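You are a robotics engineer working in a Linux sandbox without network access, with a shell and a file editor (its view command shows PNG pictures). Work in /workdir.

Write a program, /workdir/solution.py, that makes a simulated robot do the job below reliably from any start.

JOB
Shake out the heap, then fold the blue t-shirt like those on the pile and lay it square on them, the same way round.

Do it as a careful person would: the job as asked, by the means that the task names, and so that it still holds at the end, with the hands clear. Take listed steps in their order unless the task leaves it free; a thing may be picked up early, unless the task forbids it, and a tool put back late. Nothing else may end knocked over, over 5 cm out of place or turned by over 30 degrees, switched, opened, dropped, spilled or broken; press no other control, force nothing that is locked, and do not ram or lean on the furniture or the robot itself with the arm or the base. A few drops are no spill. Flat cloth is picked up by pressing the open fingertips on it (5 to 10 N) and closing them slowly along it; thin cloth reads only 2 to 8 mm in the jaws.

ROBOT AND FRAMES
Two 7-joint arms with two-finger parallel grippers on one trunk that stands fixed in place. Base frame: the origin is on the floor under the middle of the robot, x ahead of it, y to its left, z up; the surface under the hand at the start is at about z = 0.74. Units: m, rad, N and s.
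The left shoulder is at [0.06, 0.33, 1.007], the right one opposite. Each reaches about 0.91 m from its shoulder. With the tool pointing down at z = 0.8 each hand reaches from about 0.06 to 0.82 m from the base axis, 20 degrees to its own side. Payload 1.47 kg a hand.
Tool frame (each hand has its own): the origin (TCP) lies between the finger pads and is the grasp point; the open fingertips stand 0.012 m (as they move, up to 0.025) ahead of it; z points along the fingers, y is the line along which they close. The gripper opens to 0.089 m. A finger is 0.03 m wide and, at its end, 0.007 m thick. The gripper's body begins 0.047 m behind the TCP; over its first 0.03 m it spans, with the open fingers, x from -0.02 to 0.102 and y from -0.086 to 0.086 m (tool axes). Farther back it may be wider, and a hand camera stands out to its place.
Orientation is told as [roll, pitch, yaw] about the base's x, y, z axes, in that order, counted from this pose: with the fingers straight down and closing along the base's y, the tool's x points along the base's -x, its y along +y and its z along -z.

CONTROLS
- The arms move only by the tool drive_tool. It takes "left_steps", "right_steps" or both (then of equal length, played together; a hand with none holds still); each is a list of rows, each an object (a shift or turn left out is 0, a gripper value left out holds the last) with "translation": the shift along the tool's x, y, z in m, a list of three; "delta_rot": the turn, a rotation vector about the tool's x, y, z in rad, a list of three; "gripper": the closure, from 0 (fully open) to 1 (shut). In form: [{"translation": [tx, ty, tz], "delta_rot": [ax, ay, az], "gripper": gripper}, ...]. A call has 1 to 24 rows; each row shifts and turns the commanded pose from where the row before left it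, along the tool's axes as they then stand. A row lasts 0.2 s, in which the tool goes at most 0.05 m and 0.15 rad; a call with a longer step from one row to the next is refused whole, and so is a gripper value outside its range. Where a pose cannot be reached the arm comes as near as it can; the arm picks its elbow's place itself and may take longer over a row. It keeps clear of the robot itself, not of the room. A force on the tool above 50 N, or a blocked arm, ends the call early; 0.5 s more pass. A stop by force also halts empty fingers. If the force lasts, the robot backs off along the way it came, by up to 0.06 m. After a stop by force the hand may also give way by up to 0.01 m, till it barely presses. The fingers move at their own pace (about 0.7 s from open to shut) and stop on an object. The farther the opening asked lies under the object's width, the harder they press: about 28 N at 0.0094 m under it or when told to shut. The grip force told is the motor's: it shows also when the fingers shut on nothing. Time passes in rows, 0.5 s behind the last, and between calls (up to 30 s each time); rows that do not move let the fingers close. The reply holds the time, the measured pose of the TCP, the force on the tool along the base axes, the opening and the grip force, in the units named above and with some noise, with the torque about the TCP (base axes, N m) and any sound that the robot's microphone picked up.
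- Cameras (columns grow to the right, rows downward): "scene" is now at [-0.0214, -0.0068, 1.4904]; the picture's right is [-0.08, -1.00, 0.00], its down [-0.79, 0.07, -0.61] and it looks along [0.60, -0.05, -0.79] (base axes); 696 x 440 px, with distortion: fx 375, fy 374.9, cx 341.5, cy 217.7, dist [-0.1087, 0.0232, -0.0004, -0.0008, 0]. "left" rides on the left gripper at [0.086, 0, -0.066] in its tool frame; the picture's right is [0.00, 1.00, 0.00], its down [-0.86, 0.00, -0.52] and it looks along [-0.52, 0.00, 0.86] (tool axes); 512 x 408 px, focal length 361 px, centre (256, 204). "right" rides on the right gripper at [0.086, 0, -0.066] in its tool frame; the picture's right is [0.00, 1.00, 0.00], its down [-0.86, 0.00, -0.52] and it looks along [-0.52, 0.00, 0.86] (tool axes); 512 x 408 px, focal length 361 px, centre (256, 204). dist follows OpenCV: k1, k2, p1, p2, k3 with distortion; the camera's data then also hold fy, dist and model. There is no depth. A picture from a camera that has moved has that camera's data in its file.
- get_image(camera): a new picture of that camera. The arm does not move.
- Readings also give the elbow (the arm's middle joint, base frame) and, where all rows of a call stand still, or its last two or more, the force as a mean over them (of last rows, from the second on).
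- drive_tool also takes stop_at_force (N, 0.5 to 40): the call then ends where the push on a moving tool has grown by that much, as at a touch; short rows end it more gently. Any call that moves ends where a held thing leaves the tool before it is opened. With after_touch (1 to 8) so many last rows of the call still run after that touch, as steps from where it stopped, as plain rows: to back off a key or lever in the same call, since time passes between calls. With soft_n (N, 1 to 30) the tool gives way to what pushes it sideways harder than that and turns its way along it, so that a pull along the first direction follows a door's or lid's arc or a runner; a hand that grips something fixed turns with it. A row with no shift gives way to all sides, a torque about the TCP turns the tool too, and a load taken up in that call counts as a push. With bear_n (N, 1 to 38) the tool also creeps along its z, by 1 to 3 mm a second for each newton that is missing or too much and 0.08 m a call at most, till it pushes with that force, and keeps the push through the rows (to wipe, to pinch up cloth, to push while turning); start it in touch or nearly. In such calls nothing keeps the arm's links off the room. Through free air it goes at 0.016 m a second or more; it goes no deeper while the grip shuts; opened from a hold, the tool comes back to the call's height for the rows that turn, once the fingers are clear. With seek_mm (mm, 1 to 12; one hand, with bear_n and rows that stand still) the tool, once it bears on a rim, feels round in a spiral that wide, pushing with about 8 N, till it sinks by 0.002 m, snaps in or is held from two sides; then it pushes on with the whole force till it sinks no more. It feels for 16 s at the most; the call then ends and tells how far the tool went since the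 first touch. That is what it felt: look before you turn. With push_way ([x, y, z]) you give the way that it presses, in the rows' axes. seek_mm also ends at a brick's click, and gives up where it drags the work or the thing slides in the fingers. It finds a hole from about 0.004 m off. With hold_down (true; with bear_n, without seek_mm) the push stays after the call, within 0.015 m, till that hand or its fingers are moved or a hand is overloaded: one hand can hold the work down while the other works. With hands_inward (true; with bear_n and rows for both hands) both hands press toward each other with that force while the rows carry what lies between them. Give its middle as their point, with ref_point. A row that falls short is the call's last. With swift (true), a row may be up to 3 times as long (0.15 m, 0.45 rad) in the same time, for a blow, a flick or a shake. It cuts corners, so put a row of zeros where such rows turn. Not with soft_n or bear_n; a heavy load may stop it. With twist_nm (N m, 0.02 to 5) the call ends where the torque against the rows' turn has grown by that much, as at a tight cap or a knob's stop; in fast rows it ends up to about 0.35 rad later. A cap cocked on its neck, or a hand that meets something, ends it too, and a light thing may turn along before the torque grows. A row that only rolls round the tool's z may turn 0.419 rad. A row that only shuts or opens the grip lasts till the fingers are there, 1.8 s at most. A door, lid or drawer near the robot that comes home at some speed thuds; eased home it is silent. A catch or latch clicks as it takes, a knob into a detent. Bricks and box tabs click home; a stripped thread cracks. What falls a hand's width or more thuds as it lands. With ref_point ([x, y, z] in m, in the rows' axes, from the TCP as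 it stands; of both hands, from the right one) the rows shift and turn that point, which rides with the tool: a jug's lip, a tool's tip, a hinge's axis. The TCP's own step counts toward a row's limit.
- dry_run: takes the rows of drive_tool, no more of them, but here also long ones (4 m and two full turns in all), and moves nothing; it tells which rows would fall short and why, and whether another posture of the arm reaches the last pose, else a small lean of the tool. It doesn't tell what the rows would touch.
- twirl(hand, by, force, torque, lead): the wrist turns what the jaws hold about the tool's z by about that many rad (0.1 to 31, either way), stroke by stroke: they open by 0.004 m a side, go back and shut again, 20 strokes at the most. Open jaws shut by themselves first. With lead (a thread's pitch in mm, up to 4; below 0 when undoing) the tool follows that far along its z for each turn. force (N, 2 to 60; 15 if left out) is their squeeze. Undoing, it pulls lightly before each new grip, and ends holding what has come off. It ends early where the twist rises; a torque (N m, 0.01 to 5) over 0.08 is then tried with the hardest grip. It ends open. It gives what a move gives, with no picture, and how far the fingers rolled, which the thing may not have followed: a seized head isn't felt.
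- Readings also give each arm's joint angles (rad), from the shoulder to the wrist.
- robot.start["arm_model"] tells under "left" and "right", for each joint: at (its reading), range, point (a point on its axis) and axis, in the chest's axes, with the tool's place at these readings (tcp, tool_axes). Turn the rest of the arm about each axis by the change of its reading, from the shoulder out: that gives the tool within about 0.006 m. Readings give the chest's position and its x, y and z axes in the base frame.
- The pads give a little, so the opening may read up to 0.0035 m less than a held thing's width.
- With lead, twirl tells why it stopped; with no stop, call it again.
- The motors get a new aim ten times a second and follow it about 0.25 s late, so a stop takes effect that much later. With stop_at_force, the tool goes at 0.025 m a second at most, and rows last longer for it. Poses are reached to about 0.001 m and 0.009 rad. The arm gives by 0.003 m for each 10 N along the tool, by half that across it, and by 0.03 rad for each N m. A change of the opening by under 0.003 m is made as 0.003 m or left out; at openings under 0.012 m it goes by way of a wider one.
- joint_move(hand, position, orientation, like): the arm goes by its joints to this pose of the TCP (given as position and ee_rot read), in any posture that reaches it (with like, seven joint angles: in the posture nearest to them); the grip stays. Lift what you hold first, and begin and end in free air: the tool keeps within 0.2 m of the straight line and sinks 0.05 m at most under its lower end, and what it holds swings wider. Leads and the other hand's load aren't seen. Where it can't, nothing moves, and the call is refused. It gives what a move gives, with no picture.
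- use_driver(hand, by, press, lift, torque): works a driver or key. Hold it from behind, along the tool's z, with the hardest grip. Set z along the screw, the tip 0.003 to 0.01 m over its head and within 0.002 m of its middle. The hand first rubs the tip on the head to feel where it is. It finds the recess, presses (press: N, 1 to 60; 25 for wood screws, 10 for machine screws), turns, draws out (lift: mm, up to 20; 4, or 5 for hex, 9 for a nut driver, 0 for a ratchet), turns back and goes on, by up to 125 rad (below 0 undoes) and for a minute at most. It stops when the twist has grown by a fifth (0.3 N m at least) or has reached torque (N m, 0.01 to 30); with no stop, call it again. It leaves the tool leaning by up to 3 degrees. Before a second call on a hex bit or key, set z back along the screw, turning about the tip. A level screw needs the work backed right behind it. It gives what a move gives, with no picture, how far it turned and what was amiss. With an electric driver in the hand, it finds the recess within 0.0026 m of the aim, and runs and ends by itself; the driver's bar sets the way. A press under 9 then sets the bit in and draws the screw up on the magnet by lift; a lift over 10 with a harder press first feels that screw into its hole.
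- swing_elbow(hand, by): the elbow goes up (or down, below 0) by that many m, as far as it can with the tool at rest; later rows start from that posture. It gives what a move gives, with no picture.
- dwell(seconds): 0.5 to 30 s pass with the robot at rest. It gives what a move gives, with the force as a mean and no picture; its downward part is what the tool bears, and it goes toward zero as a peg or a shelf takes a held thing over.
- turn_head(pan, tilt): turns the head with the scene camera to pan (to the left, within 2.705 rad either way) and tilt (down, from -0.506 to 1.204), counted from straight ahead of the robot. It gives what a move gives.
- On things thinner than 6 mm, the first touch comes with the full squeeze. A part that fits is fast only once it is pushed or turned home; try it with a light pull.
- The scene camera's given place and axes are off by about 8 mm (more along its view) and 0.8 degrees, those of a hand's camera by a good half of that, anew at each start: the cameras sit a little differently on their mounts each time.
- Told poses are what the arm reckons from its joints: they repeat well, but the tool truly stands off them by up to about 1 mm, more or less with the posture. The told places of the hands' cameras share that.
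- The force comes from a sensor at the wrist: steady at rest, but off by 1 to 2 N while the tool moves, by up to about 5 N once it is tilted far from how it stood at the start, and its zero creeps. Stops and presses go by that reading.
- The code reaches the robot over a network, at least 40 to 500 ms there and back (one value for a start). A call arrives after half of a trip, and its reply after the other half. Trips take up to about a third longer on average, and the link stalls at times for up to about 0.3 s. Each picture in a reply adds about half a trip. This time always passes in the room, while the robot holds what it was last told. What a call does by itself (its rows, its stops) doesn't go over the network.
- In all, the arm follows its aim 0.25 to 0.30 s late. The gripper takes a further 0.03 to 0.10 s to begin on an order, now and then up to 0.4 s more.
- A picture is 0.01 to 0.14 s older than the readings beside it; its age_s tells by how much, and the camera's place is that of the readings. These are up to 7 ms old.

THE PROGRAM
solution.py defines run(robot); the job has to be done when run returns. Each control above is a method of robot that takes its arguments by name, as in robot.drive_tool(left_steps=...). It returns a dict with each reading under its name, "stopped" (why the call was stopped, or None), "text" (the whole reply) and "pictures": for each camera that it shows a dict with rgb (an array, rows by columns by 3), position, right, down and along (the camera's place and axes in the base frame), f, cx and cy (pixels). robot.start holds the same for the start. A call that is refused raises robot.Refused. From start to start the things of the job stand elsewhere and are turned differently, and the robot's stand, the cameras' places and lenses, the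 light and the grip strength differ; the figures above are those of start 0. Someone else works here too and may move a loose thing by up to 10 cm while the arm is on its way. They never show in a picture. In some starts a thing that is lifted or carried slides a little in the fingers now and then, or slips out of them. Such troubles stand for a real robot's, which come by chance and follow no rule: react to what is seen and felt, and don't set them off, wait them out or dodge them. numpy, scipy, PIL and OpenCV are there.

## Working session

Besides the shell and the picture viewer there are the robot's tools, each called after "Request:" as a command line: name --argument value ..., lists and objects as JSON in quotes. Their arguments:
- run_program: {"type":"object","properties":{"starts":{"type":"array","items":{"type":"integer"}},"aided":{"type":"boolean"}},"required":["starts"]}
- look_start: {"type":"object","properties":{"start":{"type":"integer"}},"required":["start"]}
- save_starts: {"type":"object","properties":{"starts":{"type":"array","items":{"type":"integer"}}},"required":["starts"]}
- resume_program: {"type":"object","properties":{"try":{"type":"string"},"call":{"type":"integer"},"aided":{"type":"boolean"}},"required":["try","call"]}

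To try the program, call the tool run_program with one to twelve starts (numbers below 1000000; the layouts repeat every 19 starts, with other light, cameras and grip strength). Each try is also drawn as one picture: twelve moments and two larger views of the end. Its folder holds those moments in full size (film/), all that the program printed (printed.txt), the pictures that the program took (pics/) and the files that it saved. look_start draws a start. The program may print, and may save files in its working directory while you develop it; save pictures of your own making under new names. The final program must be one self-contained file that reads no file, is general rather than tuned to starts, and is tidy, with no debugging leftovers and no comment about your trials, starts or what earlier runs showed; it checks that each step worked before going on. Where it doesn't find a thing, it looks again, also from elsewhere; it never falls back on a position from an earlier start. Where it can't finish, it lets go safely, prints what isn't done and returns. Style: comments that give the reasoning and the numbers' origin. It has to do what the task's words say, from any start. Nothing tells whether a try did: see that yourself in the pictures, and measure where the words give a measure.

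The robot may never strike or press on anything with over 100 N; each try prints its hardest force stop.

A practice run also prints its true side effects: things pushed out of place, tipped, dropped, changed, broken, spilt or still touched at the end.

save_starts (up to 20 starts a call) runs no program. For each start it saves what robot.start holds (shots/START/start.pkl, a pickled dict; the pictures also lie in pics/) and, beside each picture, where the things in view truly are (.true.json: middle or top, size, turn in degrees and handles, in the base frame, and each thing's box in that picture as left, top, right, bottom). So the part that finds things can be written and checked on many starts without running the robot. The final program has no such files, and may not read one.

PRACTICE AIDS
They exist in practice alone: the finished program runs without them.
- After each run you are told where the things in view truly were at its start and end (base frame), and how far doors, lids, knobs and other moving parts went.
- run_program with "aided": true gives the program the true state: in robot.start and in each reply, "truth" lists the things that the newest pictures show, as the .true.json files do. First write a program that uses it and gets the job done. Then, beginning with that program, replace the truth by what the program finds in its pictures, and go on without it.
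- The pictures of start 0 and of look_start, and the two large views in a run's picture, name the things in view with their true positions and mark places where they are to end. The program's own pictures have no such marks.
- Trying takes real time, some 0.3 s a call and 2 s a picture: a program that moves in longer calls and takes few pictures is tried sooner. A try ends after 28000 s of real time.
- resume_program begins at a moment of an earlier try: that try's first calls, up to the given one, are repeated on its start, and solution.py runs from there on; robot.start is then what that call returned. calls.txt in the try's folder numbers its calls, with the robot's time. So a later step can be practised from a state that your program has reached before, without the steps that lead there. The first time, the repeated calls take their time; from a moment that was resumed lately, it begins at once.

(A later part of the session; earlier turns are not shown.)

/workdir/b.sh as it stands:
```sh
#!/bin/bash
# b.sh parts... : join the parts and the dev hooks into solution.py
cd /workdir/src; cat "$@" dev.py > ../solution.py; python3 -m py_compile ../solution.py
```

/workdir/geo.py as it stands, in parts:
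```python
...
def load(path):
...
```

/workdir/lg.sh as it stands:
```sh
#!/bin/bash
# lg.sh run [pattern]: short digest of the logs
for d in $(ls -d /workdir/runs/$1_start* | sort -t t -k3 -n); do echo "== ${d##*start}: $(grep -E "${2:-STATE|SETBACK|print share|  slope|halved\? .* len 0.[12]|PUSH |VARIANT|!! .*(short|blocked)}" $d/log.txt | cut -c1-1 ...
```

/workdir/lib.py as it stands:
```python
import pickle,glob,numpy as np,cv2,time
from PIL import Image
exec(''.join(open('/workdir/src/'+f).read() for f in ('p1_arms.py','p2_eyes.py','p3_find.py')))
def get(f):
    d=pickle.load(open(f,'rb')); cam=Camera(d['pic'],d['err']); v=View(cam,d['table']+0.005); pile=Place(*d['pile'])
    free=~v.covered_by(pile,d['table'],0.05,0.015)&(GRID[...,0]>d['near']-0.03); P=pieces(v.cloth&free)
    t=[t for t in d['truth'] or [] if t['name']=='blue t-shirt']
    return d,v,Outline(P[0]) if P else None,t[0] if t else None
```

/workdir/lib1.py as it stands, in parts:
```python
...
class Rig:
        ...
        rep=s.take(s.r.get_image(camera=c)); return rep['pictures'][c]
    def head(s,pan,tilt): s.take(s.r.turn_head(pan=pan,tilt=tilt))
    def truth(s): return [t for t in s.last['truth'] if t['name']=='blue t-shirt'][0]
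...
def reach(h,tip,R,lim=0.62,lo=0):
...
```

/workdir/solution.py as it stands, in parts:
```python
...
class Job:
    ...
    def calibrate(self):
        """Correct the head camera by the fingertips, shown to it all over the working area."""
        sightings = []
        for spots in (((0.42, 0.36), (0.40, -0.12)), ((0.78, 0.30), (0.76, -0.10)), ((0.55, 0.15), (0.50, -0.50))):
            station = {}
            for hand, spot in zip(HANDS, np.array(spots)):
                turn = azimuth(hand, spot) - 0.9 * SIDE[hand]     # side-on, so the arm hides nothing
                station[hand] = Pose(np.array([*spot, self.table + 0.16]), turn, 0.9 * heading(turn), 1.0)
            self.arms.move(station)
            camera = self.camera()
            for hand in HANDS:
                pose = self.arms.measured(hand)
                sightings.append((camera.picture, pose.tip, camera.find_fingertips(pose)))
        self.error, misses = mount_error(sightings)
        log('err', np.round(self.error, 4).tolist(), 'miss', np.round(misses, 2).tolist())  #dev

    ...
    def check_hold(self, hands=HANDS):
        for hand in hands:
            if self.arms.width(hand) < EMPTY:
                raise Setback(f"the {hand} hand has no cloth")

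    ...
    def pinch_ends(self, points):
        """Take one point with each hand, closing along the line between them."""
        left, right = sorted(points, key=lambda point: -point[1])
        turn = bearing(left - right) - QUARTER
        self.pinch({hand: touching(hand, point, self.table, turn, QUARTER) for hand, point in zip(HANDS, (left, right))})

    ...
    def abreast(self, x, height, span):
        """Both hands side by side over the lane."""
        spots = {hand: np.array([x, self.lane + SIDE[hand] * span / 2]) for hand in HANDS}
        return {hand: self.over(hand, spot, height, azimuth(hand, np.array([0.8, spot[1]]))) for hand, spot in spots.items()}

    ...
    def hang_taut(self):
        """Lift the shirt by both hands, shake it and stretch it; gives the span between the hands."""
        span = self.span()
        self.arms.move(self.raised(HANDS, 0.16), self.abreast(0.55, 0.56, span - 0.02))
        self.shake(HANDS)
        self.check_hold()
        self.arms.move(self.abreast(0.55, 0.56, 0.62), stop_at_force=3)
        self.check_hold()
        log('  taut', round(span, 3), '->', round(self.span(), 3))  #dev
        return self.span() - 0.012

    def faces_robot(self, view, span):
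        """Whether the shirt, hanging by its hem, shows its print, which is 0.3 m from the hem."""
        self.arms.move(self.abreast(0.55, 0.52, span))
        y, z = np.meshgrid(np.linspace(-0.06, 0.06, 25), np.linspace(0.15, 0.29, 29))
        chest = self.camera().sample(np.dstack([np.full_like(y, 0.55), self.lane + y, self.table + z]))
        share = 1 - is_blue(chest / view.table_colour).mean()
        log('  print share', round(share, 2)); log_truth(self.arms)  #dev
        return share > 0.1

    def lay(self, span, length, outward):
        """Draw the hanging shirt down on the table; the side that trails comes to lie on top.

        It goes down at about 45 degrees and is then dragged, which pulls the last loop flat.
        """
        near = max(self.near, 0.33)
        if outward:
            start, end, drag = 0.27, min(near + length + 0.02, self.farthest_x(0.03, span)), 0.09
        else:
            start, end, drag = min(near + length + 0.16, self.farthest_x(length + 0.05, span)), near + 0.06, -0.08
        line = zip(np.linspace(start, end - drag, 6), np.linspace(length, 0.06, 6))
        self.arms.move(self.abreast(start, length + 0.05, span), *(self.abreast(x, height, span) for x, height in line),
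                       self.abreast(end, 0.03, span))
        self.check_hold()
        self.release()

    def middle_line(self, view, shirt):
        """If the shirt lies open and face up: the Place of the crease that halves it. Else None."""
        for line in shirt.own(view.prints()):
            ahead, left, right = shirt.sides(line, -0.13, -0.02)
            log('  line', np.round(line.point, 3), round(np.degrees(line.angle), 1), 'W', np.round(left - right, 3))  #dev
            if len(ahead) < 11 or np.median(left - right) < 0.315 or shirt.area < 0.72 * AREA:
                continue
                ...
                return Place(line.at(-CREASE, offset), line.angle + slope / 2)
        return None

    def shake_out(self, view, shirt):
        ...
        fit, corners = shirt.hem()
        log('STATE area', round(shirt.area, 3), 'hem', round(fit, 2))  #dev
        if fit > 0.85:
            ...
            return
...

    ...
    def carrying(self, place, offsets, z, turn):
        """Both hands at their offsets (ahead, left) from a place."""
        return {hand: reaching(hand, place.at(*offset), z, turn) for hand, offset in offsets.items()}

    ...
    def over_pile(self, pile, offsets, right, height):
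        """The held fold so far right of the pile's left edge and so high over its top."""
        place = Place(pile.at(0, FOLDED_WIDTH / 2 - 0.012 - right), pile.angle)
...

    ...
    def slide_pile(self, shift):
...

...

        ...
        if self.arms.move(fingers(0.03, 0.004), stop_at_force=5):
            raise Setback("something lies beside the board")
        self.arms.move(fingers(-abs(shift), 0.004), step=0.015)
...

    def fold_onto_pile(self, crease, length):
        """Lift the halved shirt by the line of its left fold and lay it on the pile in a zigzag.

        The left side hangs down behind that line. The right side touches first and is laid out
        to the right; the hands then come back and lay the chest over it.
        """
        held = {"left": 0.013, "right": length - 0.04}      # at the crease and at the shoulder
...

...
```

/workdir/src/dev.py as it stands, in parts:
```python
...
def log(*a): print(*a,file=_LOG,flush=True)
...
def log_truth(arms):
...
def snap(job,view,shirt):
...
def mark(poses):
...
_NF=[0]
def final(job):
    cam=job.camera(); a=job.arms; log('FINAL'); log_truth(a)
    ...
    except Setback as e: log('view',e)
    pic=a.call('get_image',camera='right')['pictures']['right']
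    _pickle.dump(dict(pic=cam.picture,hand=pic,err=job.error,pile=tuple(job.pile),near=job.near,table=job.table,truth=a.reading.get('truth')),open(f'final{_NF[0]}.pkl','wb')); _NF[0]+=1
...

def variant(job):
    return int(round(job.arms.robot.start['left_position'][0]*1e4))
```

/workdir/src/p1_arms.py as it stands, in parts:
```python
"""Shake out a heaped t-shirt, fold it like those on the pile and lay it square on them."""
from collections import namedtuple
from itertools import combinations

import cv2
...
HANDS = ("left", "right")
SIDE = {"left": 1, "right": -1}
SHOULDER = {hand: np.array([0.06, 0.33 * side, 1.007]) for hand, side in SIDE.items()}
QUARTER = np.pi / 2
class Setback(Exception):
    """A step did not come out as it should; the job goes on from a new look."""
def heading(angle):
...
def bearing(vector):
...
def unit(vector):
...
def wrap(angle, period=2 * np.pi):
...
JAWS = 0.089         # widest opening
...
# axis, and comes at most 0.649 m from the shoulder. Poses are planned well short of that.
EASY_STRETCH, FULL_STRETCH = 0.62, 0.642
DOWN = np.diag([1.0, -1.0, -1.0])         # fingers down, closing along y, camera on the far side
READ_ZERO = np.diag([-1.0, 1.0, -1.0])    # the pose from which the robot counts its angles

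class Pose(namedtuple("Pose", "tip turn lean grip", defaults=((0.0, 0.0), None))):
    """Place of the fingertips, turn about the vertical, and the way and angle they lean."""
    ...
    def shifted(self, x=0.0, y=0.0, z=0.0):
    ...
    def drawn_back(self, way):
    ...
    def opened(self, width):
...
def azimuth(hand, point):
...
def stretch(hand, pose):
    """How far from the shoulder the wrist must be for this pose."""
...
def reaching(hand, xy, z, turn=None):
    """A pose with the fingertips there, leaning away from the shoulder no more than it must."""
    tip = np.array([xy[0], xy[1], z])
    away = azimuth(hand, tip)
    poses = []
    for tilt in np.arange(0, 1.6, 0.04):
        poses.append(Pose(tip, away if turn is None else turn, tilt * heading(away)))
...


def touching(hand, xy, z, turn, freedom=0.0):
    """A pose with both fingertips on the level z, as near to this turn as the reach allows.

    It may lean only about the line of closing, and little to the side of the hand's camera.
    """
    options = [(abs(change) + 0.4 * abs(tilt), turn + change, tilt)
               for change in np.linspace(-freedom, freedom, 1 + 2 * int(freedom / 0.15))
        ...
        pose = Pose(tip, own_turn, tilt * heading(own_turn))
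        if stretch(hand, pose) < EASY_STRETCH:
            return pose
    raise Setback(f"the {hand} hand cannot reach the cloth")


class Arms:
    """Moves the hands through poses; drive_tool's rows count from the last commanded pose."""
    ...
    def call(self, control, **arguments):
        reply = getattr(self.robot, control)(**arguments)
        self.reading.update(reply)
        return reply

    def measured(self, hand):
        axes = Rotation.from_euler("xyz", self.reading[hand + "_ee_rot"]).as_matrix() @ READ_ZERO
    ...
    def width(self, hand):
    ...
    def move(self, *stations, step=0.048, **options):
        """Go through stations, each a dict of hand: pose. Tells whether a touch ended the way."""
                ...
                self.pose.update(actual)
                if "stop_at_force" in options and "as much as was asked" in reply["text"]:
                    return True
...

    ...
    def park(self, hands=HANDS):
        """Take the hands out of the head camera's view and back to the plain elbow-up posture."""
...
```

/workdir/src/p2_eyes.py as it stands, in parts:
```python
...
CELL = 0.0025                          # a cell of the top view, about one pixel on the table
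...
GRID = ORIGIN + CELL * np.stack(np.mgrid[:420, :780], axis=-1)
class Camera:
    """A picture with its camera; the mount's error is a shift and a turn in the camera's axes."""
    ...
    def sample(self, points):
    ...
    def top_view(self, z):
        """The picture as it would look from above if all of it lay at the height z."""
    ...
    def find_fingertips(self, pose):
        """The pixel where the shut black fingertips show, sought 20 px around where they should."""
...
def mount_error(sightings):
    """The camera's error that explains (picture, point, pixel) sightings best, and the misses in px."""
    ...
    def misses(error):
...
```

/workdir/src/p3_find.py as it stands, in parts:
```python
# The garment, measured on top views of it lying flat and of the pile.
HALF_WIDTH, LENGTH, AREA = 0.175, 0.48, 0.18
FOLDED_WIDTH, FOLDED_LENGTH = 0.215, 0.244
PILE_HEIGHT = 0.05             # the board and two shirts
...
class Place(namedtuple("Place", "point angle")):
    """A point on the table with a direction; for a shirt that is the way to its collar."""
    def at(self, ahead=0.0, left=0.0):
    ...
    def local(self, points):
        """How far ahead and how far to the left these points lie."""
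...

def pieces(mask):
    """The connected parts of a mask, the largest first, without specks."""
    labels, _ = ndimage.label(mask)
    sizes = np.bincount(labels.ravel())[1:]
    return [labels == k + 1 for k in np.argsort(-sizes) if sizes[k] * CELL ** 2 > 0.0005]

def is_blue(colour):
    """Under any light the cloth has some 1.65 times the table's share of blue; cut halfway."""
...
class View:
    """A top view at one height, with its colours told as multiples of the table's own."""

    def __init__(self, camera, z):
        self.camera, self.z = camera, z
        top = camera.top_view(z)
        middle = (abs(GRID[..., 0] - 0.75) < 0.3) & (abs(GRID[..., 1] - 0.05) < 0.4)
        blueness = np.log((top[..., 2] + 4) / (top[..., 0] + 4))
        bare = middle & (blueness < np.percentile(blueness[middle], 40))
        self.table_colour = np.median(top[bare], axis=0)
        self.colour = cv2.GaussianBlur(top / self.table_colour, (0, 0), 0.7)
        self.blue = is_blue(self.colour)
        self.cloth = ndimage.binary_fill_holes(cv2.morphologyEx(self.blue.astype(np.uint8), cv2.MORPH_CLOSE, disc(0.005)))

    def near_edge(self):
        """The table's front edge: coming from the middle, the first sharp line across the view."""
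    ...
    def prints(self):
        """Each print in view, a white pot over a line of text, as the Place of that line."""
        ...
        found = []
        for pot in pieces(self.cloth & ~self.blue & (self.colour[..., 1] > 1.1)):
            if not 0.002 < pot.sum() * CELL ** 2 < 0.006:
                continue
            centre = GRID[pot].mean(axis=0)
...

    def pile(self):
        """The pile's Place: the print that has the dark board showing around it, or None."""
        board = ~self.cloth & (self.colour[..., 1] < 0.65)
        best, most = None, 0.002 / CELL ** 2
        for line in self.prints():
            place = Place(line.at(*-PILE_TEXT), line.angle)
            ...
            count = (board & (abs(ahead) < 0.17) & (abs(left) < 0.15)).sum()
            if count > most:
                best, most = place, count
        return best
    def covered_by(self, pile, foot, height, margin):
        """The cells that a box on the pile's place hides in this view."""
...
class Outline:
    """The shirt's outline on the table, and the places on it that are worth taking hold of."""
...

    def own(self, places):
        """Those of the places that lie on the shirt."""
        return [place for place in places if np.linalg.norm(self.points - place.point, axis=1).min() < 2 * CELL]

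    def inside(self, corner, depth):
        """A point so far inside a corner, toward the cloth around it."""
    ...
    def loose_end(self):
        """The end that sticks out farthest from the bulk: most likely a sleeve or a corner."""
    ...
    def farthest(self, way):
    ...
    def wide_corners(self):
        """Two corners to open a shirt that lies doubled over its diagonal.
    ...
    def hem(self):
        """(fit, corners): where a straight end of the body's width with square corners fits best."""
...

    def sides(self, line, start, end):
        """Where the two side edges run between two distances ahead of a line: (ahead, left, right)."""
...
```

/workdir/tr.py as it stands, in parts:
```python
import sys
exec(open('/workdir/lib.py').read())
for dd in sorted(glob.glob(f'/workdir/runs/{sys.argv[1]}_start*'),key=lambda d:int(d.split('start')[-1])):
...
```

```bash
cd /workdir; cp -r src src_029; cat > src/p4_job.py <<'E'

# ------------------------------------------------------------------------------- the job

PINCH = 0.04         # opening for a pinch: it gathers a ridge 0.02 m high
PRESS = 7.0          # N on the open fingertips, within the 5 to 10 N that flat cloth wants
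GIVE = 0.0003        # m by which the arm yields for each newton
EMPTY = 0.001        # two plies read about 0.003 m in the jaws, nothing reads 0
CREASE = 0.048       # halved this far under the text, the hem ends just short of the collar
GAZES = ((0.0, 0.97), (-0.45, 0.9), (0.45, 0.9), (0.0, 0.75))      # pan and tilt; the first shows all in reach
# The held fold's way over the pile: (right of its left edge, over its top). Going down at 45
# degrees lays cloth without pulling at it, so the lower fold's place does not depend on the sleeve.
SWEEP = ((0.0, 0.38), (0.06, 0.355), (0.135, 0.285), (0.195, 0.225), (0.265, 0.15))
RETURN = ((0.2, 0.185), (0.13, 0.15), (0.03, 0.025))
ROUNDS = 30          # a clean pass takes five looks; this leaves room to begin again several times


class Job:
    def __init__(self, robot):
        self.arms = Arms(robot)
        self.error = np.zeros(6)     # of the head camera's mount
        self.table = 0.74            # about right by the data sheet, and felt for below
        self.near = None             # x of the table's front edge
        self.pile = None
        self.pushed = 0.0            # how far the pile has been slid to its left, to be undone

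    # --- getting to know the place

    def camera(self):
        return Camera(self.arms.call("get_image", camera="scene")["pictures"]["scene"], self.error)

    def prepare(self):
        self.arms.call("turn_head", pan=GAZES[0][0], tilt=GAZES[0][1])
        self.arms.park()
        self.calibrate()
        self.arms.park()
        view = View(self.camera(), self.table)
        self.near = view.near_edge()
        self.feel_table(view)

    def calibrate(self):
        """Correct the head camera by the fingertips, shown to it all over the working area."""
        sightings = []
        for height in (0.16, 0.2):
            for spots in (((0.42, 0.36), (0.40, -0.12)), ((0.78, 0.30), (0.76, -0.10)), ((0.55, 0.15), (0.50, -0.50))):
                station = {}
                for hand, spot in zip(HANDS, np.array(spots)):
                    turn = azimuth(hand, spot) - 0.9 * SIDE[hand]     # side-on, so the arm hides nothing
                    station[hand] = Pose(np.array([*spot, self.table + height]), turn, 0.9 * heading(turn), 1.0)
                self.arms.move(station)
                camera = self.camera()
                for hand in HANDS:
                    pose = self.arms.measured(hand)
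                    sightings.append((camera.picture, pose.tip, camera.find_fingertips(pose)))
            self.error, misses = mount_error(sightings)
            log('err', np.round(self.error, 4).tolist(), 'miss', np.round(misses, 2).tolist())  #dev
            if misses.max() < 2:      # px; else a second round outvotes the bad sighting
                return

    def feel_table(self, view):
        """Touch the barest spot before the left hand with its shut fingertips."""
        room = ndimage.distance_transform_edt(~view.cloth & (view.colour[..., 1] > 0.65))
        room *= (GRID[..., 0] > self.near + 0.1) & (np.linalg.norm(GRID - SHOULDER["left"][:2], axis=-1) < 0.6)
        pose = self.over("left", GRID[np.unravel_index(room.argmax(), room.shape)], 0.03).opened(0)
        self.arms.move({"left": pose.shifted(z=0.12)}, {"left": pose})
        if not self.arms.move({"left": pose.shifted(z=-0.06)}, stop_at_force=4):
            raise Setback("the table is not where it should be")
        self.table = self.arms.pose["left"].tip[2] + 0.0005      # the pads yield by that much
        log('table', round(self.table, 4), np.round(pose.tip, 2))  #dev
        self.arms.move({"left": pose.shifted(z=0.12)})
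        self.arms.park(["left"])

    @property
    def clear(self):
        """Left of this y the table stays free of the board, even once that is slid into reach."""
        return max(self.pile.at(ahead, 0.12 + self.lacking_reach())[1] for ahead in (-0.14, 0.15))

    def lane(self, span=0.0):
        """The y along which the shirt is laid: ahead of the robot, its sleeves and the hands off the pile."""
        return max(0.03, self.clear + 0.04 + np.clip(span, 0.38, 0.48) / 2)

    def seen_pile(self, camera):
        return View(camera, self.table + PILE_HEIGHT).pile(self.near, self.pile)

    def look(self):
        """The table's top view and the shirt's outline, which is None if the shirt covers the pile."""
        for gaze in GAZES:
            self.arms.call("turn_head", pan=gaze[0], tilt=gaze[1])
            camera = self.camera()
            seen = self.seen_pile(camera)
            pile = seen or self.pile
            if not pile:
                continue
            view = View(camera, self.table + 0.005)
            free = ~view.covered_by(pile, self.table, PILE_HEIGHT + 0.03, 0.015) & (GRID[..., 0] > self.near - 0.03)
            parts = pieces(view.cloth & free, 0.012)      # even the tight heap covers 0.03 m2
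            if parts:
                self.pile = pile
                snap(self, view, Outline(parts[0]))  #dev
                return view, Outline(parts[0])
            # A print on top of the pile stands higher than the pile's own and so shows elsewhere.
            if self.pile and not (seen and np.linalg.norm(seen.point - self.pile.point) < 0.008):
                return view, None
        raise Setback("the shirt is nowhere to be seen" if self.pile else "the shirt or its pile is nowhere to be seen")

    # --- holding cloth

    def over(self, hand, xy, height, turn=None):
        return reaching(hand, xy, self.table + height, turn)

    def raised(self, hands, height):
        return {hand: self.over(hand, self.arms.pose[hand].tip, height, self.arms.pose[hand].turn) for hand in hands}

    def holds(self, hand):
        return EMPTY < self.arms.width(hand) < PINCH / 2

    def check_hold(self, hands=HANDS):
        for hand in hands:
            if not self.holds(hand):
                raise Setback(f"the {hand} hand has no cloth")

    def pinch(self, poses, thickness=0.0):
        """Press the open fingertips on the cloth, shut them along it and lift; False if out of reach.

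        On cloth that may be heaped up to some thickness, the hand feels its way down.
        """
        if None in poses.values():
            return False
        mark(poses)  #dev
        height = max(pose.tip[2] for pose in poses.values()) - self.table
        above = {hand: self.over(hand, pose.tip, height + 0.14, pose.turn).opened(PINCH) for hand, pose in poses.items()}
        self.arms.move(above, {hand: pose.shifted(z=0.025 + thickness) for hand, pose in poses.items()})
        unloaded = {hand: self.arms.push(hand) for hand in poses}
        pressed = {hand: pose.shifted(z=-0.0015) for hand, pose in poses.items()}
        self.arms.move(pressed, **({"stop_at_force": PRESS} if thickness else {}))
        for _ in range(3):
            excess = {hand: self.arms.push(hand) - unloaded[hand] - PRESS for hand in poses}
            if max(map(abs, excess.values())) < 2.5:
                break
            self.arms.move({hand: self.arms.pose[hand].shifted(z=GIVE * excess[hand]) for hand in poses})
        # The fingertips come forward by 0.0015 m as they shut, so the hand rises by as much.
        self.arms.move({hand: self.arms.pose[hand].shifted(z=0.0015).opened(0) for hand in poses})
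        self.arms.move(self.raised(poses, height + thickness + 0.07))
        self.check_hold(poses)
        return True

    def pinch_ends(self, points):
        """Take one point with each hand, closing along the line between them."""
        left, right = sorted(points, key=lambda point: -point[1])
        turn = bearing(left - right) - QUARTER
        return np.linalg.norm(left - right) > 0.22 and self.pinch(
            {hand: touching(hand, point, self.table, turn, QUARTER) for hand, point in zip(HANDS, (left, right))})

    def release(self, hands=HANDS):
        self.arms.move({hand: self.arms.pose[hand].opened(0.03) for hand in hands})
        self.arms.move({hand: self.arms.pose[hand].drawn_back(0.15).shifted(z=0.05) for hand in hands})
        self.arms.park(hands)

    def put_down(self):
        """Lay whatever is still held on the free table, in a loose heap, and park both hands."""
        holding = [hand for hand in HANDS if self.holds(hand)][-1:]
        for hand in HANDS:
            if hand not in holding and self.arms.pose[hand].tip[2] > 0:
                with suppress(Setback):       # if this way out is barred, parking takes another
                    self.arms.move({hand: self.arms.pose[hand].opened(PINCH)})
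                    self.arms.move({hand: self.arms.pose[hand].drawn_back(0.08).shifted(z=0.03)})
                self.arms.park([hand])
        for hand in holding:
            x, y = max(self.near, 0.33) + 0.12, max(0.03, self.clear + 0.2)
            self.arms.move(self.raised([hand], 0.55), {hand: self.over(hand, (x, y), 0.6)},
                           {hand: self.over(hand, (x + 0.17, y), 0.09)})
            self.release([hand])

    # --- shaking out

    def span(self):
        return np.linalg.norm(self.arms.pose["left"].tip[:2] - self.arms.pose["right"].tip[:2])

    def abreast(self, x, height, span):
        """Both hands side by side over the lane."""
        lane = self.lane(span)
        spots = {hand: np.array([x, lane + SIDE[hand] * span / 2]) for hand in HANDS}
        return {hand: self.over(hand, spot, height, azimuth(hand, np.array([0.8, spot[1]]))) for hand, spot in spots.items()}

    def farthest_x(self, height, span):
        for x in np.arange(0.92, 0.6, -0.01):
            poses = self.abreast(x, height, span)
            # Lying flatter than 1.15 rad, the wrist would come near the table.
            if all(stretch(hand, pose) < EASY_STRETCH and (height > 0.1 or np.linalg.norm(pose.lean) < 1.15)
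                   for hand, pose in poses.items()):
                break
        return x

    def shake(self, hands):
        rest = {hand: self.arms.pose[hand] for hand in hands}
        dipped = {hand: pose.shifted(x=-0.06, z=-0.10) for hand, pose in rest.items()}
        self.arms.move(*[dipped, dipped, rest, rest] * 2, step=0.14, swift=True)
        self.check_hold(hands)

    def hang_taut(self):
        """Lift the shirt by both hands, shake it and stretch it; gives the span between the hands."""
        span = self.span()
        self.arms.move(self.raised(HANDS, 0.16), self.abreast(0.55, 0.56, span - 0.02))
        self.shake(HANDS)
        self.arms.move(self.abreast(0.55, 0.56, 0.62), stop_at_force=3)
        self.check_hold()
        log('  taut', round(span, 3), '->', round(self.span(), 3))  #dev
        return self.span() - 0.012      # the stop comes late and leaves the cloth overstretched

    def faces_robot(self, view, span):
        """Whether the shirt, hanging by its hem, shows its print, which is 0.3 m from the hem."""
        self.arms.move(self.abreast(0.55, 0.52, span))
        y, z = np.meshgrid(np.linspace(-0.06, 0.06, 25), np.linspace(0.15, 0.29, 29))
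        chest = self.camera().sample(np.dstack([np.full_like(y, 0.55), self.lane(span) + y, self.table + z]))
        share = 1 - is_blue(chest / view.table_colour).mean()
        log('  print share', round(share, 2)); log_truth(self.arms)  #dev
        return share > 0.1

    def lay(self, span, length, outward):
        """Draw the hanging shirt down on the table; the side that trails comes to lie on top.

        It goes down at about 45 degrees and is then dragged, which pulls the last loop flat.
        """
        near = max(self.near, 0.33)
        if outward:
            start, end, drag = 0.27, min(near + length + 0.03, self.farthest_x(0.03, span)), 0.09
        else:
            start, end, drag = min(near + length + 0.16, self.farthest_x(length + 0.05, span)), near + 0.06, -0.08
        line = zip(np.linspace(start, end - drag, 6), np.linspace(length, 0.06, 6))
        self.arms.move(self.abreast(start, length + 0.05, span), *(self.abreast(x, height, span) for x, height in line),
                       self.abreast(end, 0.03, span))
        self.check_hold()
        self.release()

    def fetch(self, view, shirt):
        """Bring a shirt that lies out of the left hand's way to the middle of the table."""
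        hand = "right" if shirt.middle[1] < 0.1 else "left"
        spot = shirt.farthest(unit(SHOULDER[hand][:2] + (0.4, 0) - shirt.middle))
        if not self.pinch({hand: touching(hand, spot, self.table, azimuth(hand, spot), QUARTER)}, 0.04):
            return False
        self.put_down()
        return True

    def draw_out(self, view, shirt):
        """Hang the heap by a loose end, lay it out long, take its other end too and shake it out."""
        end = shirt.loose_end()
        turn = wrap(bearing(end - shirt.middle) - QUARTER, np.pi)
        if not self.pinch({"left": touching("left", end, self.table, turn, QUARTER)}, 0.02):
            return False
        x, y = max(0.5, self.near + 0.2), self.lane() - 0.13
        # The longest way across the shirt, sleeve to far hem corner, is 0.55 m.
        self.arms.move(self.raised(["left"], 0.3), {"left": self.over("left", (x, y), 0.66, 0.0)})
        self.shake(["left"])
        self.arms.move({"left": self.over("left", (x, y), 0.58, 0.0)}, {"left": self.over("left", (x, y + 0.62), 0.07, 0.0)})
        self.check_hold(["left"])
        _, strip = self.look()
        end = strip and strip.farthest(heading(-QUARTER))
        if not strip or np.linalg.norm(end - self.arms.pose["left"].tip[:2]) < 0.22 or not self.pinch(
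                {"right": touching("right", end, self.table, 0.0, QUARTER)}, 0.02):
            raise Setback("the shirt's other end cannot be taken")
        self.lay(self.hang_taut(), 0.36, outward=False)      # inward, so that the hem lies flat and far
        return True

    def open_by_corners(self, view, shirt):
        """Shake a partly open shirt out by its two widest corners."""
        if shirt.area < 0.45 * AREA or not self.pinch_ends(shirt.wide_corners()):
            return False
        self.lay(self.hang_taut(), 0.36, outward=False)
        return True

    def spread_by_hem(self, view, shirt):
        """Shake the shirt out by the corners of its hem and lay it flat, face up."""
        fit, corners = shirt.hem()
        log('STATE area', round(shirt.area, 3), 'hem', round(fit, 2))  #dev
        # The crease of a halved shirt looks like a hem, but that shirt covers less of the table.
        if fit < 0.85 or shirt.area < 0.6 * AREA or not self.pinch_ends(corners):
            return False
        span = self.hang_taut()
        self.lay(span, 0.45, self.faces_robot(view, span))
        return True

    # --- folding

    def carrying(self, place, offsets, height, turn):
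        """Both hands at their offsets (ahead, left) from a place."""
        return {hand: self.over(hand, place.at(*offset), height, turn) for hand, offset in offsets.items()}

    def fold_in_half(self, view, shirt):
        """Lift the flat shirt by its middle, so that it hangs doubled, and lay it with the collar to the right."""
        crease = shirt.middle_line(view, CREASE)
        if not crease or abs(np.cos(crease.angle)) < 0.5:      # sideways, it is laid again first
            return False
        angle = wrap(crease.angle + QUARTER) - QUARTER
        side = np.sign(np.cos(angle))
        offsets = {hand: np.array([0, 0.15 * side * SIDE[hand]]) for hand in HANDS}
        if not self.pinch({hand: touching(hand, crease.at(*offset), self.table, angle + QUARTER)
                           for hand, offset in offsets.items()}):
            return False
        offsets = {hand: 1.02 * offset for hand, offset in offsets.items()}      # just taut

        def bar(point, angle, height):
            return self.carrying(Place(point, angle), offsets, height, angle + QUARTER)

        start = np.array([max(self.near + 0.18, 0.52), max(self.clear, -0.17)])
        self.arms.move(bar(crease.point, angle, 0.12), bar(crease.point, angle, 0.28),
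                       bar((crease.point + start) / 2, (angle - QUARTER) / 2, 0.29), bar(start, -QUARTER, 0.265))
        self.check_hold()
        log_truth(self.arms)  #dev
        # Both halves touch with their ends and are drawn flat; a hand that leans far stops higher.
        end = bar(start + (0, 0.28), -QUARTER, 0.015)
        end = {hand: pose.shifted(z=0.05 * max(0, np.linalg.norm(pose.lean) - 0.7)) for hand, pose in end.items()}
        self.arms.move(*(bar(start + (0, lead), -QUARTER, height) for lead, height in ((0.02, 0.235), (0.1, 0.18), (0.19, 0.1))),
                       end, step=0.035)
        self.check_hold()
        self.release()
        return True

    def over_pile(self, pile, offsets, right, height):
        """The held fold so far right of the pile's left edge and so high over its top."""
        place = Place(pile.at(0, FOLDED_WIDTH / 2 - right), pile.angle)
        poses = self.carrying(place, offsets, PILE_HEIGHT + height, pile.angle)
        # The left hand must pass under the right forearm: both lean so that their wrists part.
        left, right = poses["left"], poses["right"]
        return {"left": left._replace(lean=max(np.linalg.norm(left.lean), 0.7) * heading(azimuth("left", left.tip))),
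                "right": right._replace(lean=right.lean + min(2 * height, 0.3) * heading(pile.angle + QUARTER))}

    def lacking_reach(self):
        """How far to its left the pile must be for the left hand to reach over it."""
        for shift in np.arange(0, 0.35, 0.01):
            tip = self.pile.at(-0.11, shift + FOLDED_WIDTH / 2 - SWEEP[-1][0])
            if stretch("left", self.over("left", tip, PILE_HEIGHT + SWEEP[-1][1])) < FULL_STRETCH:
                break
        return shift

    def slide_pile(self, shift):
        """Push the board sideways (to its left above 0) with the right hand's open fingers."""
        side = np.sign(shift)
        turn = self.pile.angle - side * QUARTER      # the hand's camera faces away from the pile
        lean = -0.15 * heading(turn)                 # so that only the fingertips touch, and only the board
        pile = self.pile

        def fingers(gap, height):
            # The board is 0.23 m wide and a finger 0.03 m; open fingertips end 0.013 m short of shut ones.
            spot = pile.at(0.004, 0.003 - side * (0.115 + 0.013 + gap))
            return {"right": Pose(np.array([*spot, self.table + height - 0.013]), turn, lean).opened(JAWS)}

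        self.arms.move(fingers(0.03, 0.2), fingers(0.03, 0.09))
        if self.arms.move(fingers(0.03, 0.004), stop_at_force=5):
            raise Setback("something lies beside the board")
        self.arms.move(fingers(-abs(shift), 0.004), step=0.015)
        self.pile, self.pushed = Place(pile.at(0, shift), pile.angle), self.pushed + shift
        self.arms.move(fingers(0.03 - abs(shift), 0.004), fingers(0.04 - abs(shift), 0.2))
        self.arms.park(["right"])

    def fold_onto_pile(self, view, shirt):
        """Lift the halved shirt by the line of its left fold and lay it on the pile in a zigzag.

        The left side hangs down behind that line. The right side touches first and is laid out
        to the right; the hands then come back and lay the chest over it.
        """
        crease, length = shirt.halved(view)
        if not crease or not -2.0 < crease.angle < 0.3:      # the wrists turn no farther
            return False
        if (shift := self.lacking_reach()) > 0:
            log('PUSH', shift)  #dev
            self.slide_pile(shift + 0.015)
            return True
        held = {"left": 0.013, "right": length - 0.043}      # at the crease, and at the shoulder with the hem
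        fold = FOLDED_WIDTH / 2 - 0.006                      # the fold's loop adds that much
        if not self.pinch({hand: touching(hand, crease.at(ahead, fold), self.table + 0.003, crease.angle)
                           for hand, ahead in held.items()}):
            return False
        offsets = {hand: np.array([ahead - length / 2 - 0.001 * SIDE[hand], 0]) for hand, ahead in held.items()}
        middle = crease.at(length / 2)
        halfway = (middle + self.pile.at(0, FOLDED_WIDTH / 2)) / 2
        self.arms.move(*(self.carrying(Place(point, angle), offsets, height, angle) for point, angle, height in (
            (crease.at(length / 2, 0.7 * fold), crease.angle, 0.15), (middle, crease.angle, 0.33),
            (halfway, (crease.angle + self.pile.angle) / 2, 0.43))))
        self.check_hold()
        self.pile = self.seen_pile(self.camera()) or self.pile      # someone may have moved it meanwhile
        log('  pile', np.round(self.pile.point, 3), round(self.pile.angle, 3)); log_truth(self.arms)  #dev
        if self.lacking_reach() > 0.015:
            raise Setback("the pile has been moved out of reach")
        self.arms.move(*(self.over_pile(self.pile, offsets, *station) for station in SWEEP), step=0.04)
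        self.arms.move(*(self.over_pile(self.pile, offsets, *station) for station in RETURN), step=0.035)
        self.check_hold()
        self.release()
        return True

    # --- checking

    def inspect(self):
        """Look straight down on the pile with the right hand's camera; gives what is amiss, or None."""
        # That camera looks 0.54 rad back from the fingers' way, and then stands 0.045 m ahead of them.
        tip = np.array([*self.pile.at(-0.045), self.table + 0.36])
        self.arms.move({"right": Pose(tip, self.pile.angle, 0.54 * heading(self.pile.angle))})
        camera = Camera(self.arms.call("get_image", camera="right")["pictures"]["right"])
        final(self, camera)  #dev
        self.arms.park(["right"])
        return flaw(camera, self.pile, self.table + PILE_HEIGHT, self.near)

    def take_off(self):
        """Lift a badly laid shirt off the pile by its chest, to begin again."""
        spot = self.pile.at(-0.03)
        if not self.pinch({"right": touching("right", spot, self.table + PILE_HEIGHT, self.pile.angle, QUARTER)}, 0.04):
            raise Setback("the shirt on the pile is out of reach")
        self.put_down()

    def work(self):
        """Look, take the most advanced step that the shirt's state allows, and so on; gives what is left undone."""
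        steps = (self.fold_onto_pile, self.fold_in_half, self.spread_by_hem, self.open_by_corners, self.draw_out, self.fetch)
        taken = []      # since the shirt was last a heap; a step that has not helped thrice is passed over
        for rounds_left in range(ROUNDS, 0, -1):
            undone = "the shirt is not folded on the pile"
            try:
                view, shirt = self.look()
                if not shirt:
                    if self.pushed:
                        self.slide_pile(-self.pushed)
                    undone = self.inspect()
                    log('VERDICT', undone)  #dev
                    if not undone or rounds_left < 10 or NO_REDO:  #dev
                        break  #dev
                    if not undone or rounds_left < 10:      # too few rounds are left to do it better
                        break
                    taken.clear()
                    self.take_off()
                    continue
                for step in steps:
                    taken.append(step)
                    if taken.count(step) <= 3 and step(view, shirt):
                        break
                    taken.pop()
                else:
                    return "the shirt lies out of reach"
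                log('STEP', step.__name__)  #dev
                if step in (self.draw_out, self.fetch):
                    taken.clear()
            except Setback as setback:
                log('SETBACK', setback)  #dev
                undone += f" ({setback})"
                with suppress(Setback):
                    self.put_down()
        return undone


def run(robot):
    job = Job(robot)
    try:
        job.prepare()
        undone = job.work()
    except Setback as setback:
        undone = f"the shirt is not folded ({setback})"
    if undone:
        with suppress(Setback):
            job.put_down()
            if job.pushed:
                job.slide_pile(-job.pushed)
        print("Not done:", undone + ("; the pile is not back in its place" if job.pushed else ""))
    else:
        print("Done: the shirt lies folded on the pile.")
E
python3 - <<'E'
def edit(p,*pairs):
    s=open(p).read()
    for a,b in pairs:
        assert s.count(a)==1,(a,s.count(a)); s=s.replace(a,b)
    open(p,'w').write(s)
edit('/workdir/src/p1_arms.py',
('from collections import namedtuple\n','from collections import namedtuple\nfrom contextlib import suppress\n'),
('''    It may lean only about the line of closing, and little to the side of the hand's camera.
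''','''    It may lean only about the line of closing, and little to the side of the hand's camera.
    Gives None if there is no such pose.
'''),
('''    raise Setback(f"the {hand} hand cannot reach the cloth")''','''    return None'''),
('''        reply = getattr(self.robot, control)(**arguments)
''','''        try:
            reply = getattr(self.robot, control)(**arguments)
        except self.robot.Refused as refusal:
            raise Setback(f"{control} was refused: {refusal}") from refusal
'''),
('''        away = azimuth(hand, tip)
        return Pose(tip, away + wrap(turn - away), lean)
''','''        # The last joint tells by which way round the hand has come to this turn.
        rough = azimuth(hand, tip) + SIDE[hand] * self.reading[hand + "_joint angles"][6]
        return Pose(tip, rough + wrap(turn - rough), lean)

    def push(self, hand):
        return self.reading[hand + "_contact_force"][2]
'''),
('''        if stretch(hand, pose) < EASY_STRETCH:
            return pose
    return None''','''        if stretch(hand, pose) < EASY_STRETCH and abs(own_turn - azimuth(hand, tip)) < ROLL:
            return pose
    return None'''),
('''EASY_STRETCH, FULL_STRETCH = 0.62, 0.642
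''','''EASY_STRETCH, FULL_STRETCH = 0.62, 0.642
ROLL = 2.8           # the last joint turns 3.05 rad either way
'''))
s=open('/workdir/src/p3_find.py').read()
edit('/workdir/src/p3_find.py',
('HALF_WIDTH, LENGTH, AREA = 0.175, 0.48, 0.18','AREA = 0.18'),
('''def pieces(mask):
    """The connected parts of a mask, the largest first, without specks."""''','''def pieces(mask, least):
    """The connected parts of a mask that cover at least that area, the largest first."""'''),
('sizes[k] * CELL ** 2 > 0.0005]','sizes[k] * CELL ** 2 > least]'),
('''    """A top view at one height, with its colours told as multiples of the table's own."""

    def __init__(self, camera, z):
        self.camera, self.z = camera, z
        top = camera.top_view(z)
        middle = (abs(GRID[..., 0] - 0.75) < 0.3) & (abs(GRID[..., 1] - 0.05) < 0.4)
        blueness = np.log((top[..., 2] + 4) / (top[..., 0] + 4))
        bare = middle & (blueness < np.percentile(blueness[middle], 40))
''','''    """A top view at one height, with its colours told as multiples of the table's own.

    The table's colour is that of the least blue part of a region that lies wholly on the table.
    """

    def __init__(self, camera, z, region=(abs(GRID[..., 0] - 0.75) < 0.3) & (abs(GRID[..., 1] - 0.05) < 0.4)):
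        self.camera, self.z = camera, z
        top = camera.top_view(z)
        self.seen = top.any(axis=-1)
        blueness = np.log((top[..., 2] + 4) / (top[..., 0] + 4))
        bare = region & self.seen & (blueness <= np.percentile(blueness[region & self.seen], 40))
'''),
('''        for pot in pieces(self.cloth & ~self.blue & (self.colour[..., 1] > 1.1)):
            if not 0.002 < pot.sum() * CELL ** 2 < 0.006:
''','''        for pot in pieces(self.cloth & ~self.blue & (self.colour[..., 1] > 1.1), 0.002):
            if pot.sum() * CELL ** 2 > 0.006:      # the pot covers 0.0035 m2
'''),
('''    def pile(self):
        """The pile's Place: the print that has the dark board showing around it, or None."""
        board = ~self.cloth & (self.colour[..., 1] < 0.65)
        best, most = None, 0.002 / CELL ** 2
''','''    def pile(self, near, before):
        """The pile's Place: the print that has the dark board showing around it, or None."""
        # Board and shadow cover some 0.012 m2; the dark under the table's edge does not count.
        eye = self.camera.place
        edge = near - (near - eye[0]) * PILE_HEIGHT / (eye[2] - self.z + PILE_HEIGHT)
        board = self.seen & ~self.cloth & (self.colour[..., 1] < 0.65) & (GRID[..., 0] > edge + 0.005)
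        best, most = None, 0.005 / CELL ** 2
'''),
('''            if count > most:
''','''            if count > most and not (before and np.linalg.norm(place.point - before.point) > 0.25):
'''),
('''    def own(self, places):
        """Those of the places that lie on the shirt."""
        return [place for place in places if np.linalg.norm(self.points - place.point, axis=1).min() < 2 * CELL]

''',''),
)
s=open('/workdir/src/p3_find.py').read()
s=s[:s.index('    def sides(self')]+'''    def own_print(self, view):
        return next((line for line in view.prints()
                     if np.linalg.norm(self.points - line.point, axis=1).min() < 2 * CELL), None)

    def middle_line(self, view, below):
        """If the shirt lies open and face up: the Place on its axis so far below the text. Else None."""
        line = self.own_print(view)
        if not line or self.area < 0.72 * AREA:
            return None
        ahead = np.arange(-0.13, -0.025, 0.01)
        right, left = edges(*line.local(self.points), ahead)
        log('  line', np.round(line.point, 3), round(np.degrees(line.angle), 1), 'W', np.round(np.median(left - right), 3))  #dev
        if not np.median(left - right) > 0.315:      # the body is 0.34 m wide
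            return None
        slope, offset = np.polyfit(ahead + below, (left + right) / 2, 1)
        log('  slope', round(np.degrees(slope), 1), 'offset', round(offset, 3))  #dev
        # Where the cloth lies sheared, text and sides disagree; the line goes between them.
        if abs(slope) < 0.14 and abs(offset) < 0.02:
            return Place(line.at(-below, offset), line.angle + slope / 2)
        return None

    def halved(self, view):
        """If the shirt lies folded in half: the Place of the middle of its crease, and its length."""
        line = self.own_print(view)
        if not line:
            return None, None
        ahead, left = line.local(self.points)
        across = np.arange(-0.12, 0.121, 0.01)
        crease, _ = edges(left, ahead, across)
        if np.isnan(crease).any():
            return None, None
        slope, offset = np.polyfit(across, crease, 1)
        length = ahead[abs(left) < 0.07].max() - offset
        log('  halved? slope', round(np.degrees(slope), 1), 'crease', round(offset, 3), 'len', round(length, 3), 'rough', round(np.std(crease - slope * across), 4), 'ang', round(np.degrees(line.angle), 1))  #dev
        # With the crease higher the hem shows beyond the collar; lower, it is too short to be held.
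        if abs(slope) < 0.1 and -0.066 < offset < -0.03 and abs(length - FOLDED_LENGTH) < 0.02:
            return Place(line.at(offset, 0.003), line.angle - slope / 2), length
        return None, None


def edges(along, across, stations):
    """The least and the greatest `across` of the points at each station `along`; nan where there is none."""
    bands = [across[abs(along - station) < CELL] for station in stations]
    return np.array([(band.min(), band.max()) if len(band) else (np.nan, np.nan) for band in bands]).T


def flaw(camera, pile, top, near):
    return None
'''
open('/workdir/src/p3_find.py','w').write(s)
edit('/workdir/src/p4_job.py',(' and self.arms.pose[hand].tip[2] > 0',''))
s=open('/workdir/src/dev.py').read()
a=s.index('def final(job)'); b=s.index('def variant')
s=s[:a]+'''NO_REDO=True
def final(job,cam):
    a=job.arms; log('FINAL'); log_truth(a); T=a.reading.get('truth')
    _pickle.dump(dict(hand=cam.picture,err=job.error,pile=tuple(job.pile),near=job.near,table=job.table,truth=T),open(f'final{_NF[0]}.pkl','wb')); _NF[0]+=1
'''+s[b:]
open('/workdir/src/dev.py','w').write(s)
edit('/workdir/lib.py',("P=pieces(v.cloth&free)","P=pieces(v.cloth&free,0.005)"),("exec(''.join","def log(*a): pass\nexec(''.join"))
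E
./b.sh p1_arms.py p2_eyes.py p3_find.py p4_job.py; cat > t8.py <<'E'
exec(open('/workdir/lib.py').read())
bad=0;n=0
for f in sorted(glob.glob('runs/029_start*/look0[0345].pkl')):
    d=pickle.load(open(f,'rb')); cam=Camera(d['pic'],d['err']); P=View(cam,0.79).pile(d['near'],None)
    p=[t for t in d['truth'] if t['name'].startswith('folded') and t['centre'][2]>0.77]
    if P is None: print(f,'none'); continue
    if p:
        e=np.array(Place(np.array(p[0]['centre'][:2]),np.radians(p[0]['yaw']+90)).local(P.point)); n+=1
        if abs(e).max()>0.004: print(f,np.round(e,4))
print(n)
E
python3 t8.py
```

```text
runs/029_start25/look00.pkl [0.0004 0.0043]
37
```

```bash
cd /workdir; cat > ed.py <<'E'
def edit(p,*pairs):
    p='/workdir/src/'+p; s=open(p).read()
    for a,b in pairs:
        assert s.count(a)==1,(a,s.count(a)); s=s.replace(a,b)
    open(p,'w').write(s)
E
python3 - <<'E'
from ed import edit
edit('p4_job.py',
('''    def camera(self):
        return Camera(''','''    def camera(self, gaze=GAZES[0]):
        if gaze != self.gaze:
            self.arms.call("turn_head", pan=gaze[0], tilt=gaze[1])
            self.gaze = gaze
        return Camera('''),
('''        self.arms.call("turn_head", pan=GAZES[0][0], tilt=GAZES[0][1])
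''',''),
('''            self.arms.call("turn_head", pan=gaze[0], tilt=gaze[1])
            camera = self.camera()
''','''            camera = self.camera(gaze)
'''),
('''        self.error = np.zeros(6)     # of''','''        self.gaze = None
        self.error = np.zeros(6)     # of'''))
E
./b.sh p1_arms.py p2_eyes.py p3_find.py p4_job.py; sed -i 's/STATE|SETBACK|print share|  slope|/SETBACK|STEP|VERDICT|^table|  slope|/' lg.sh
```

```text
(no output)
```

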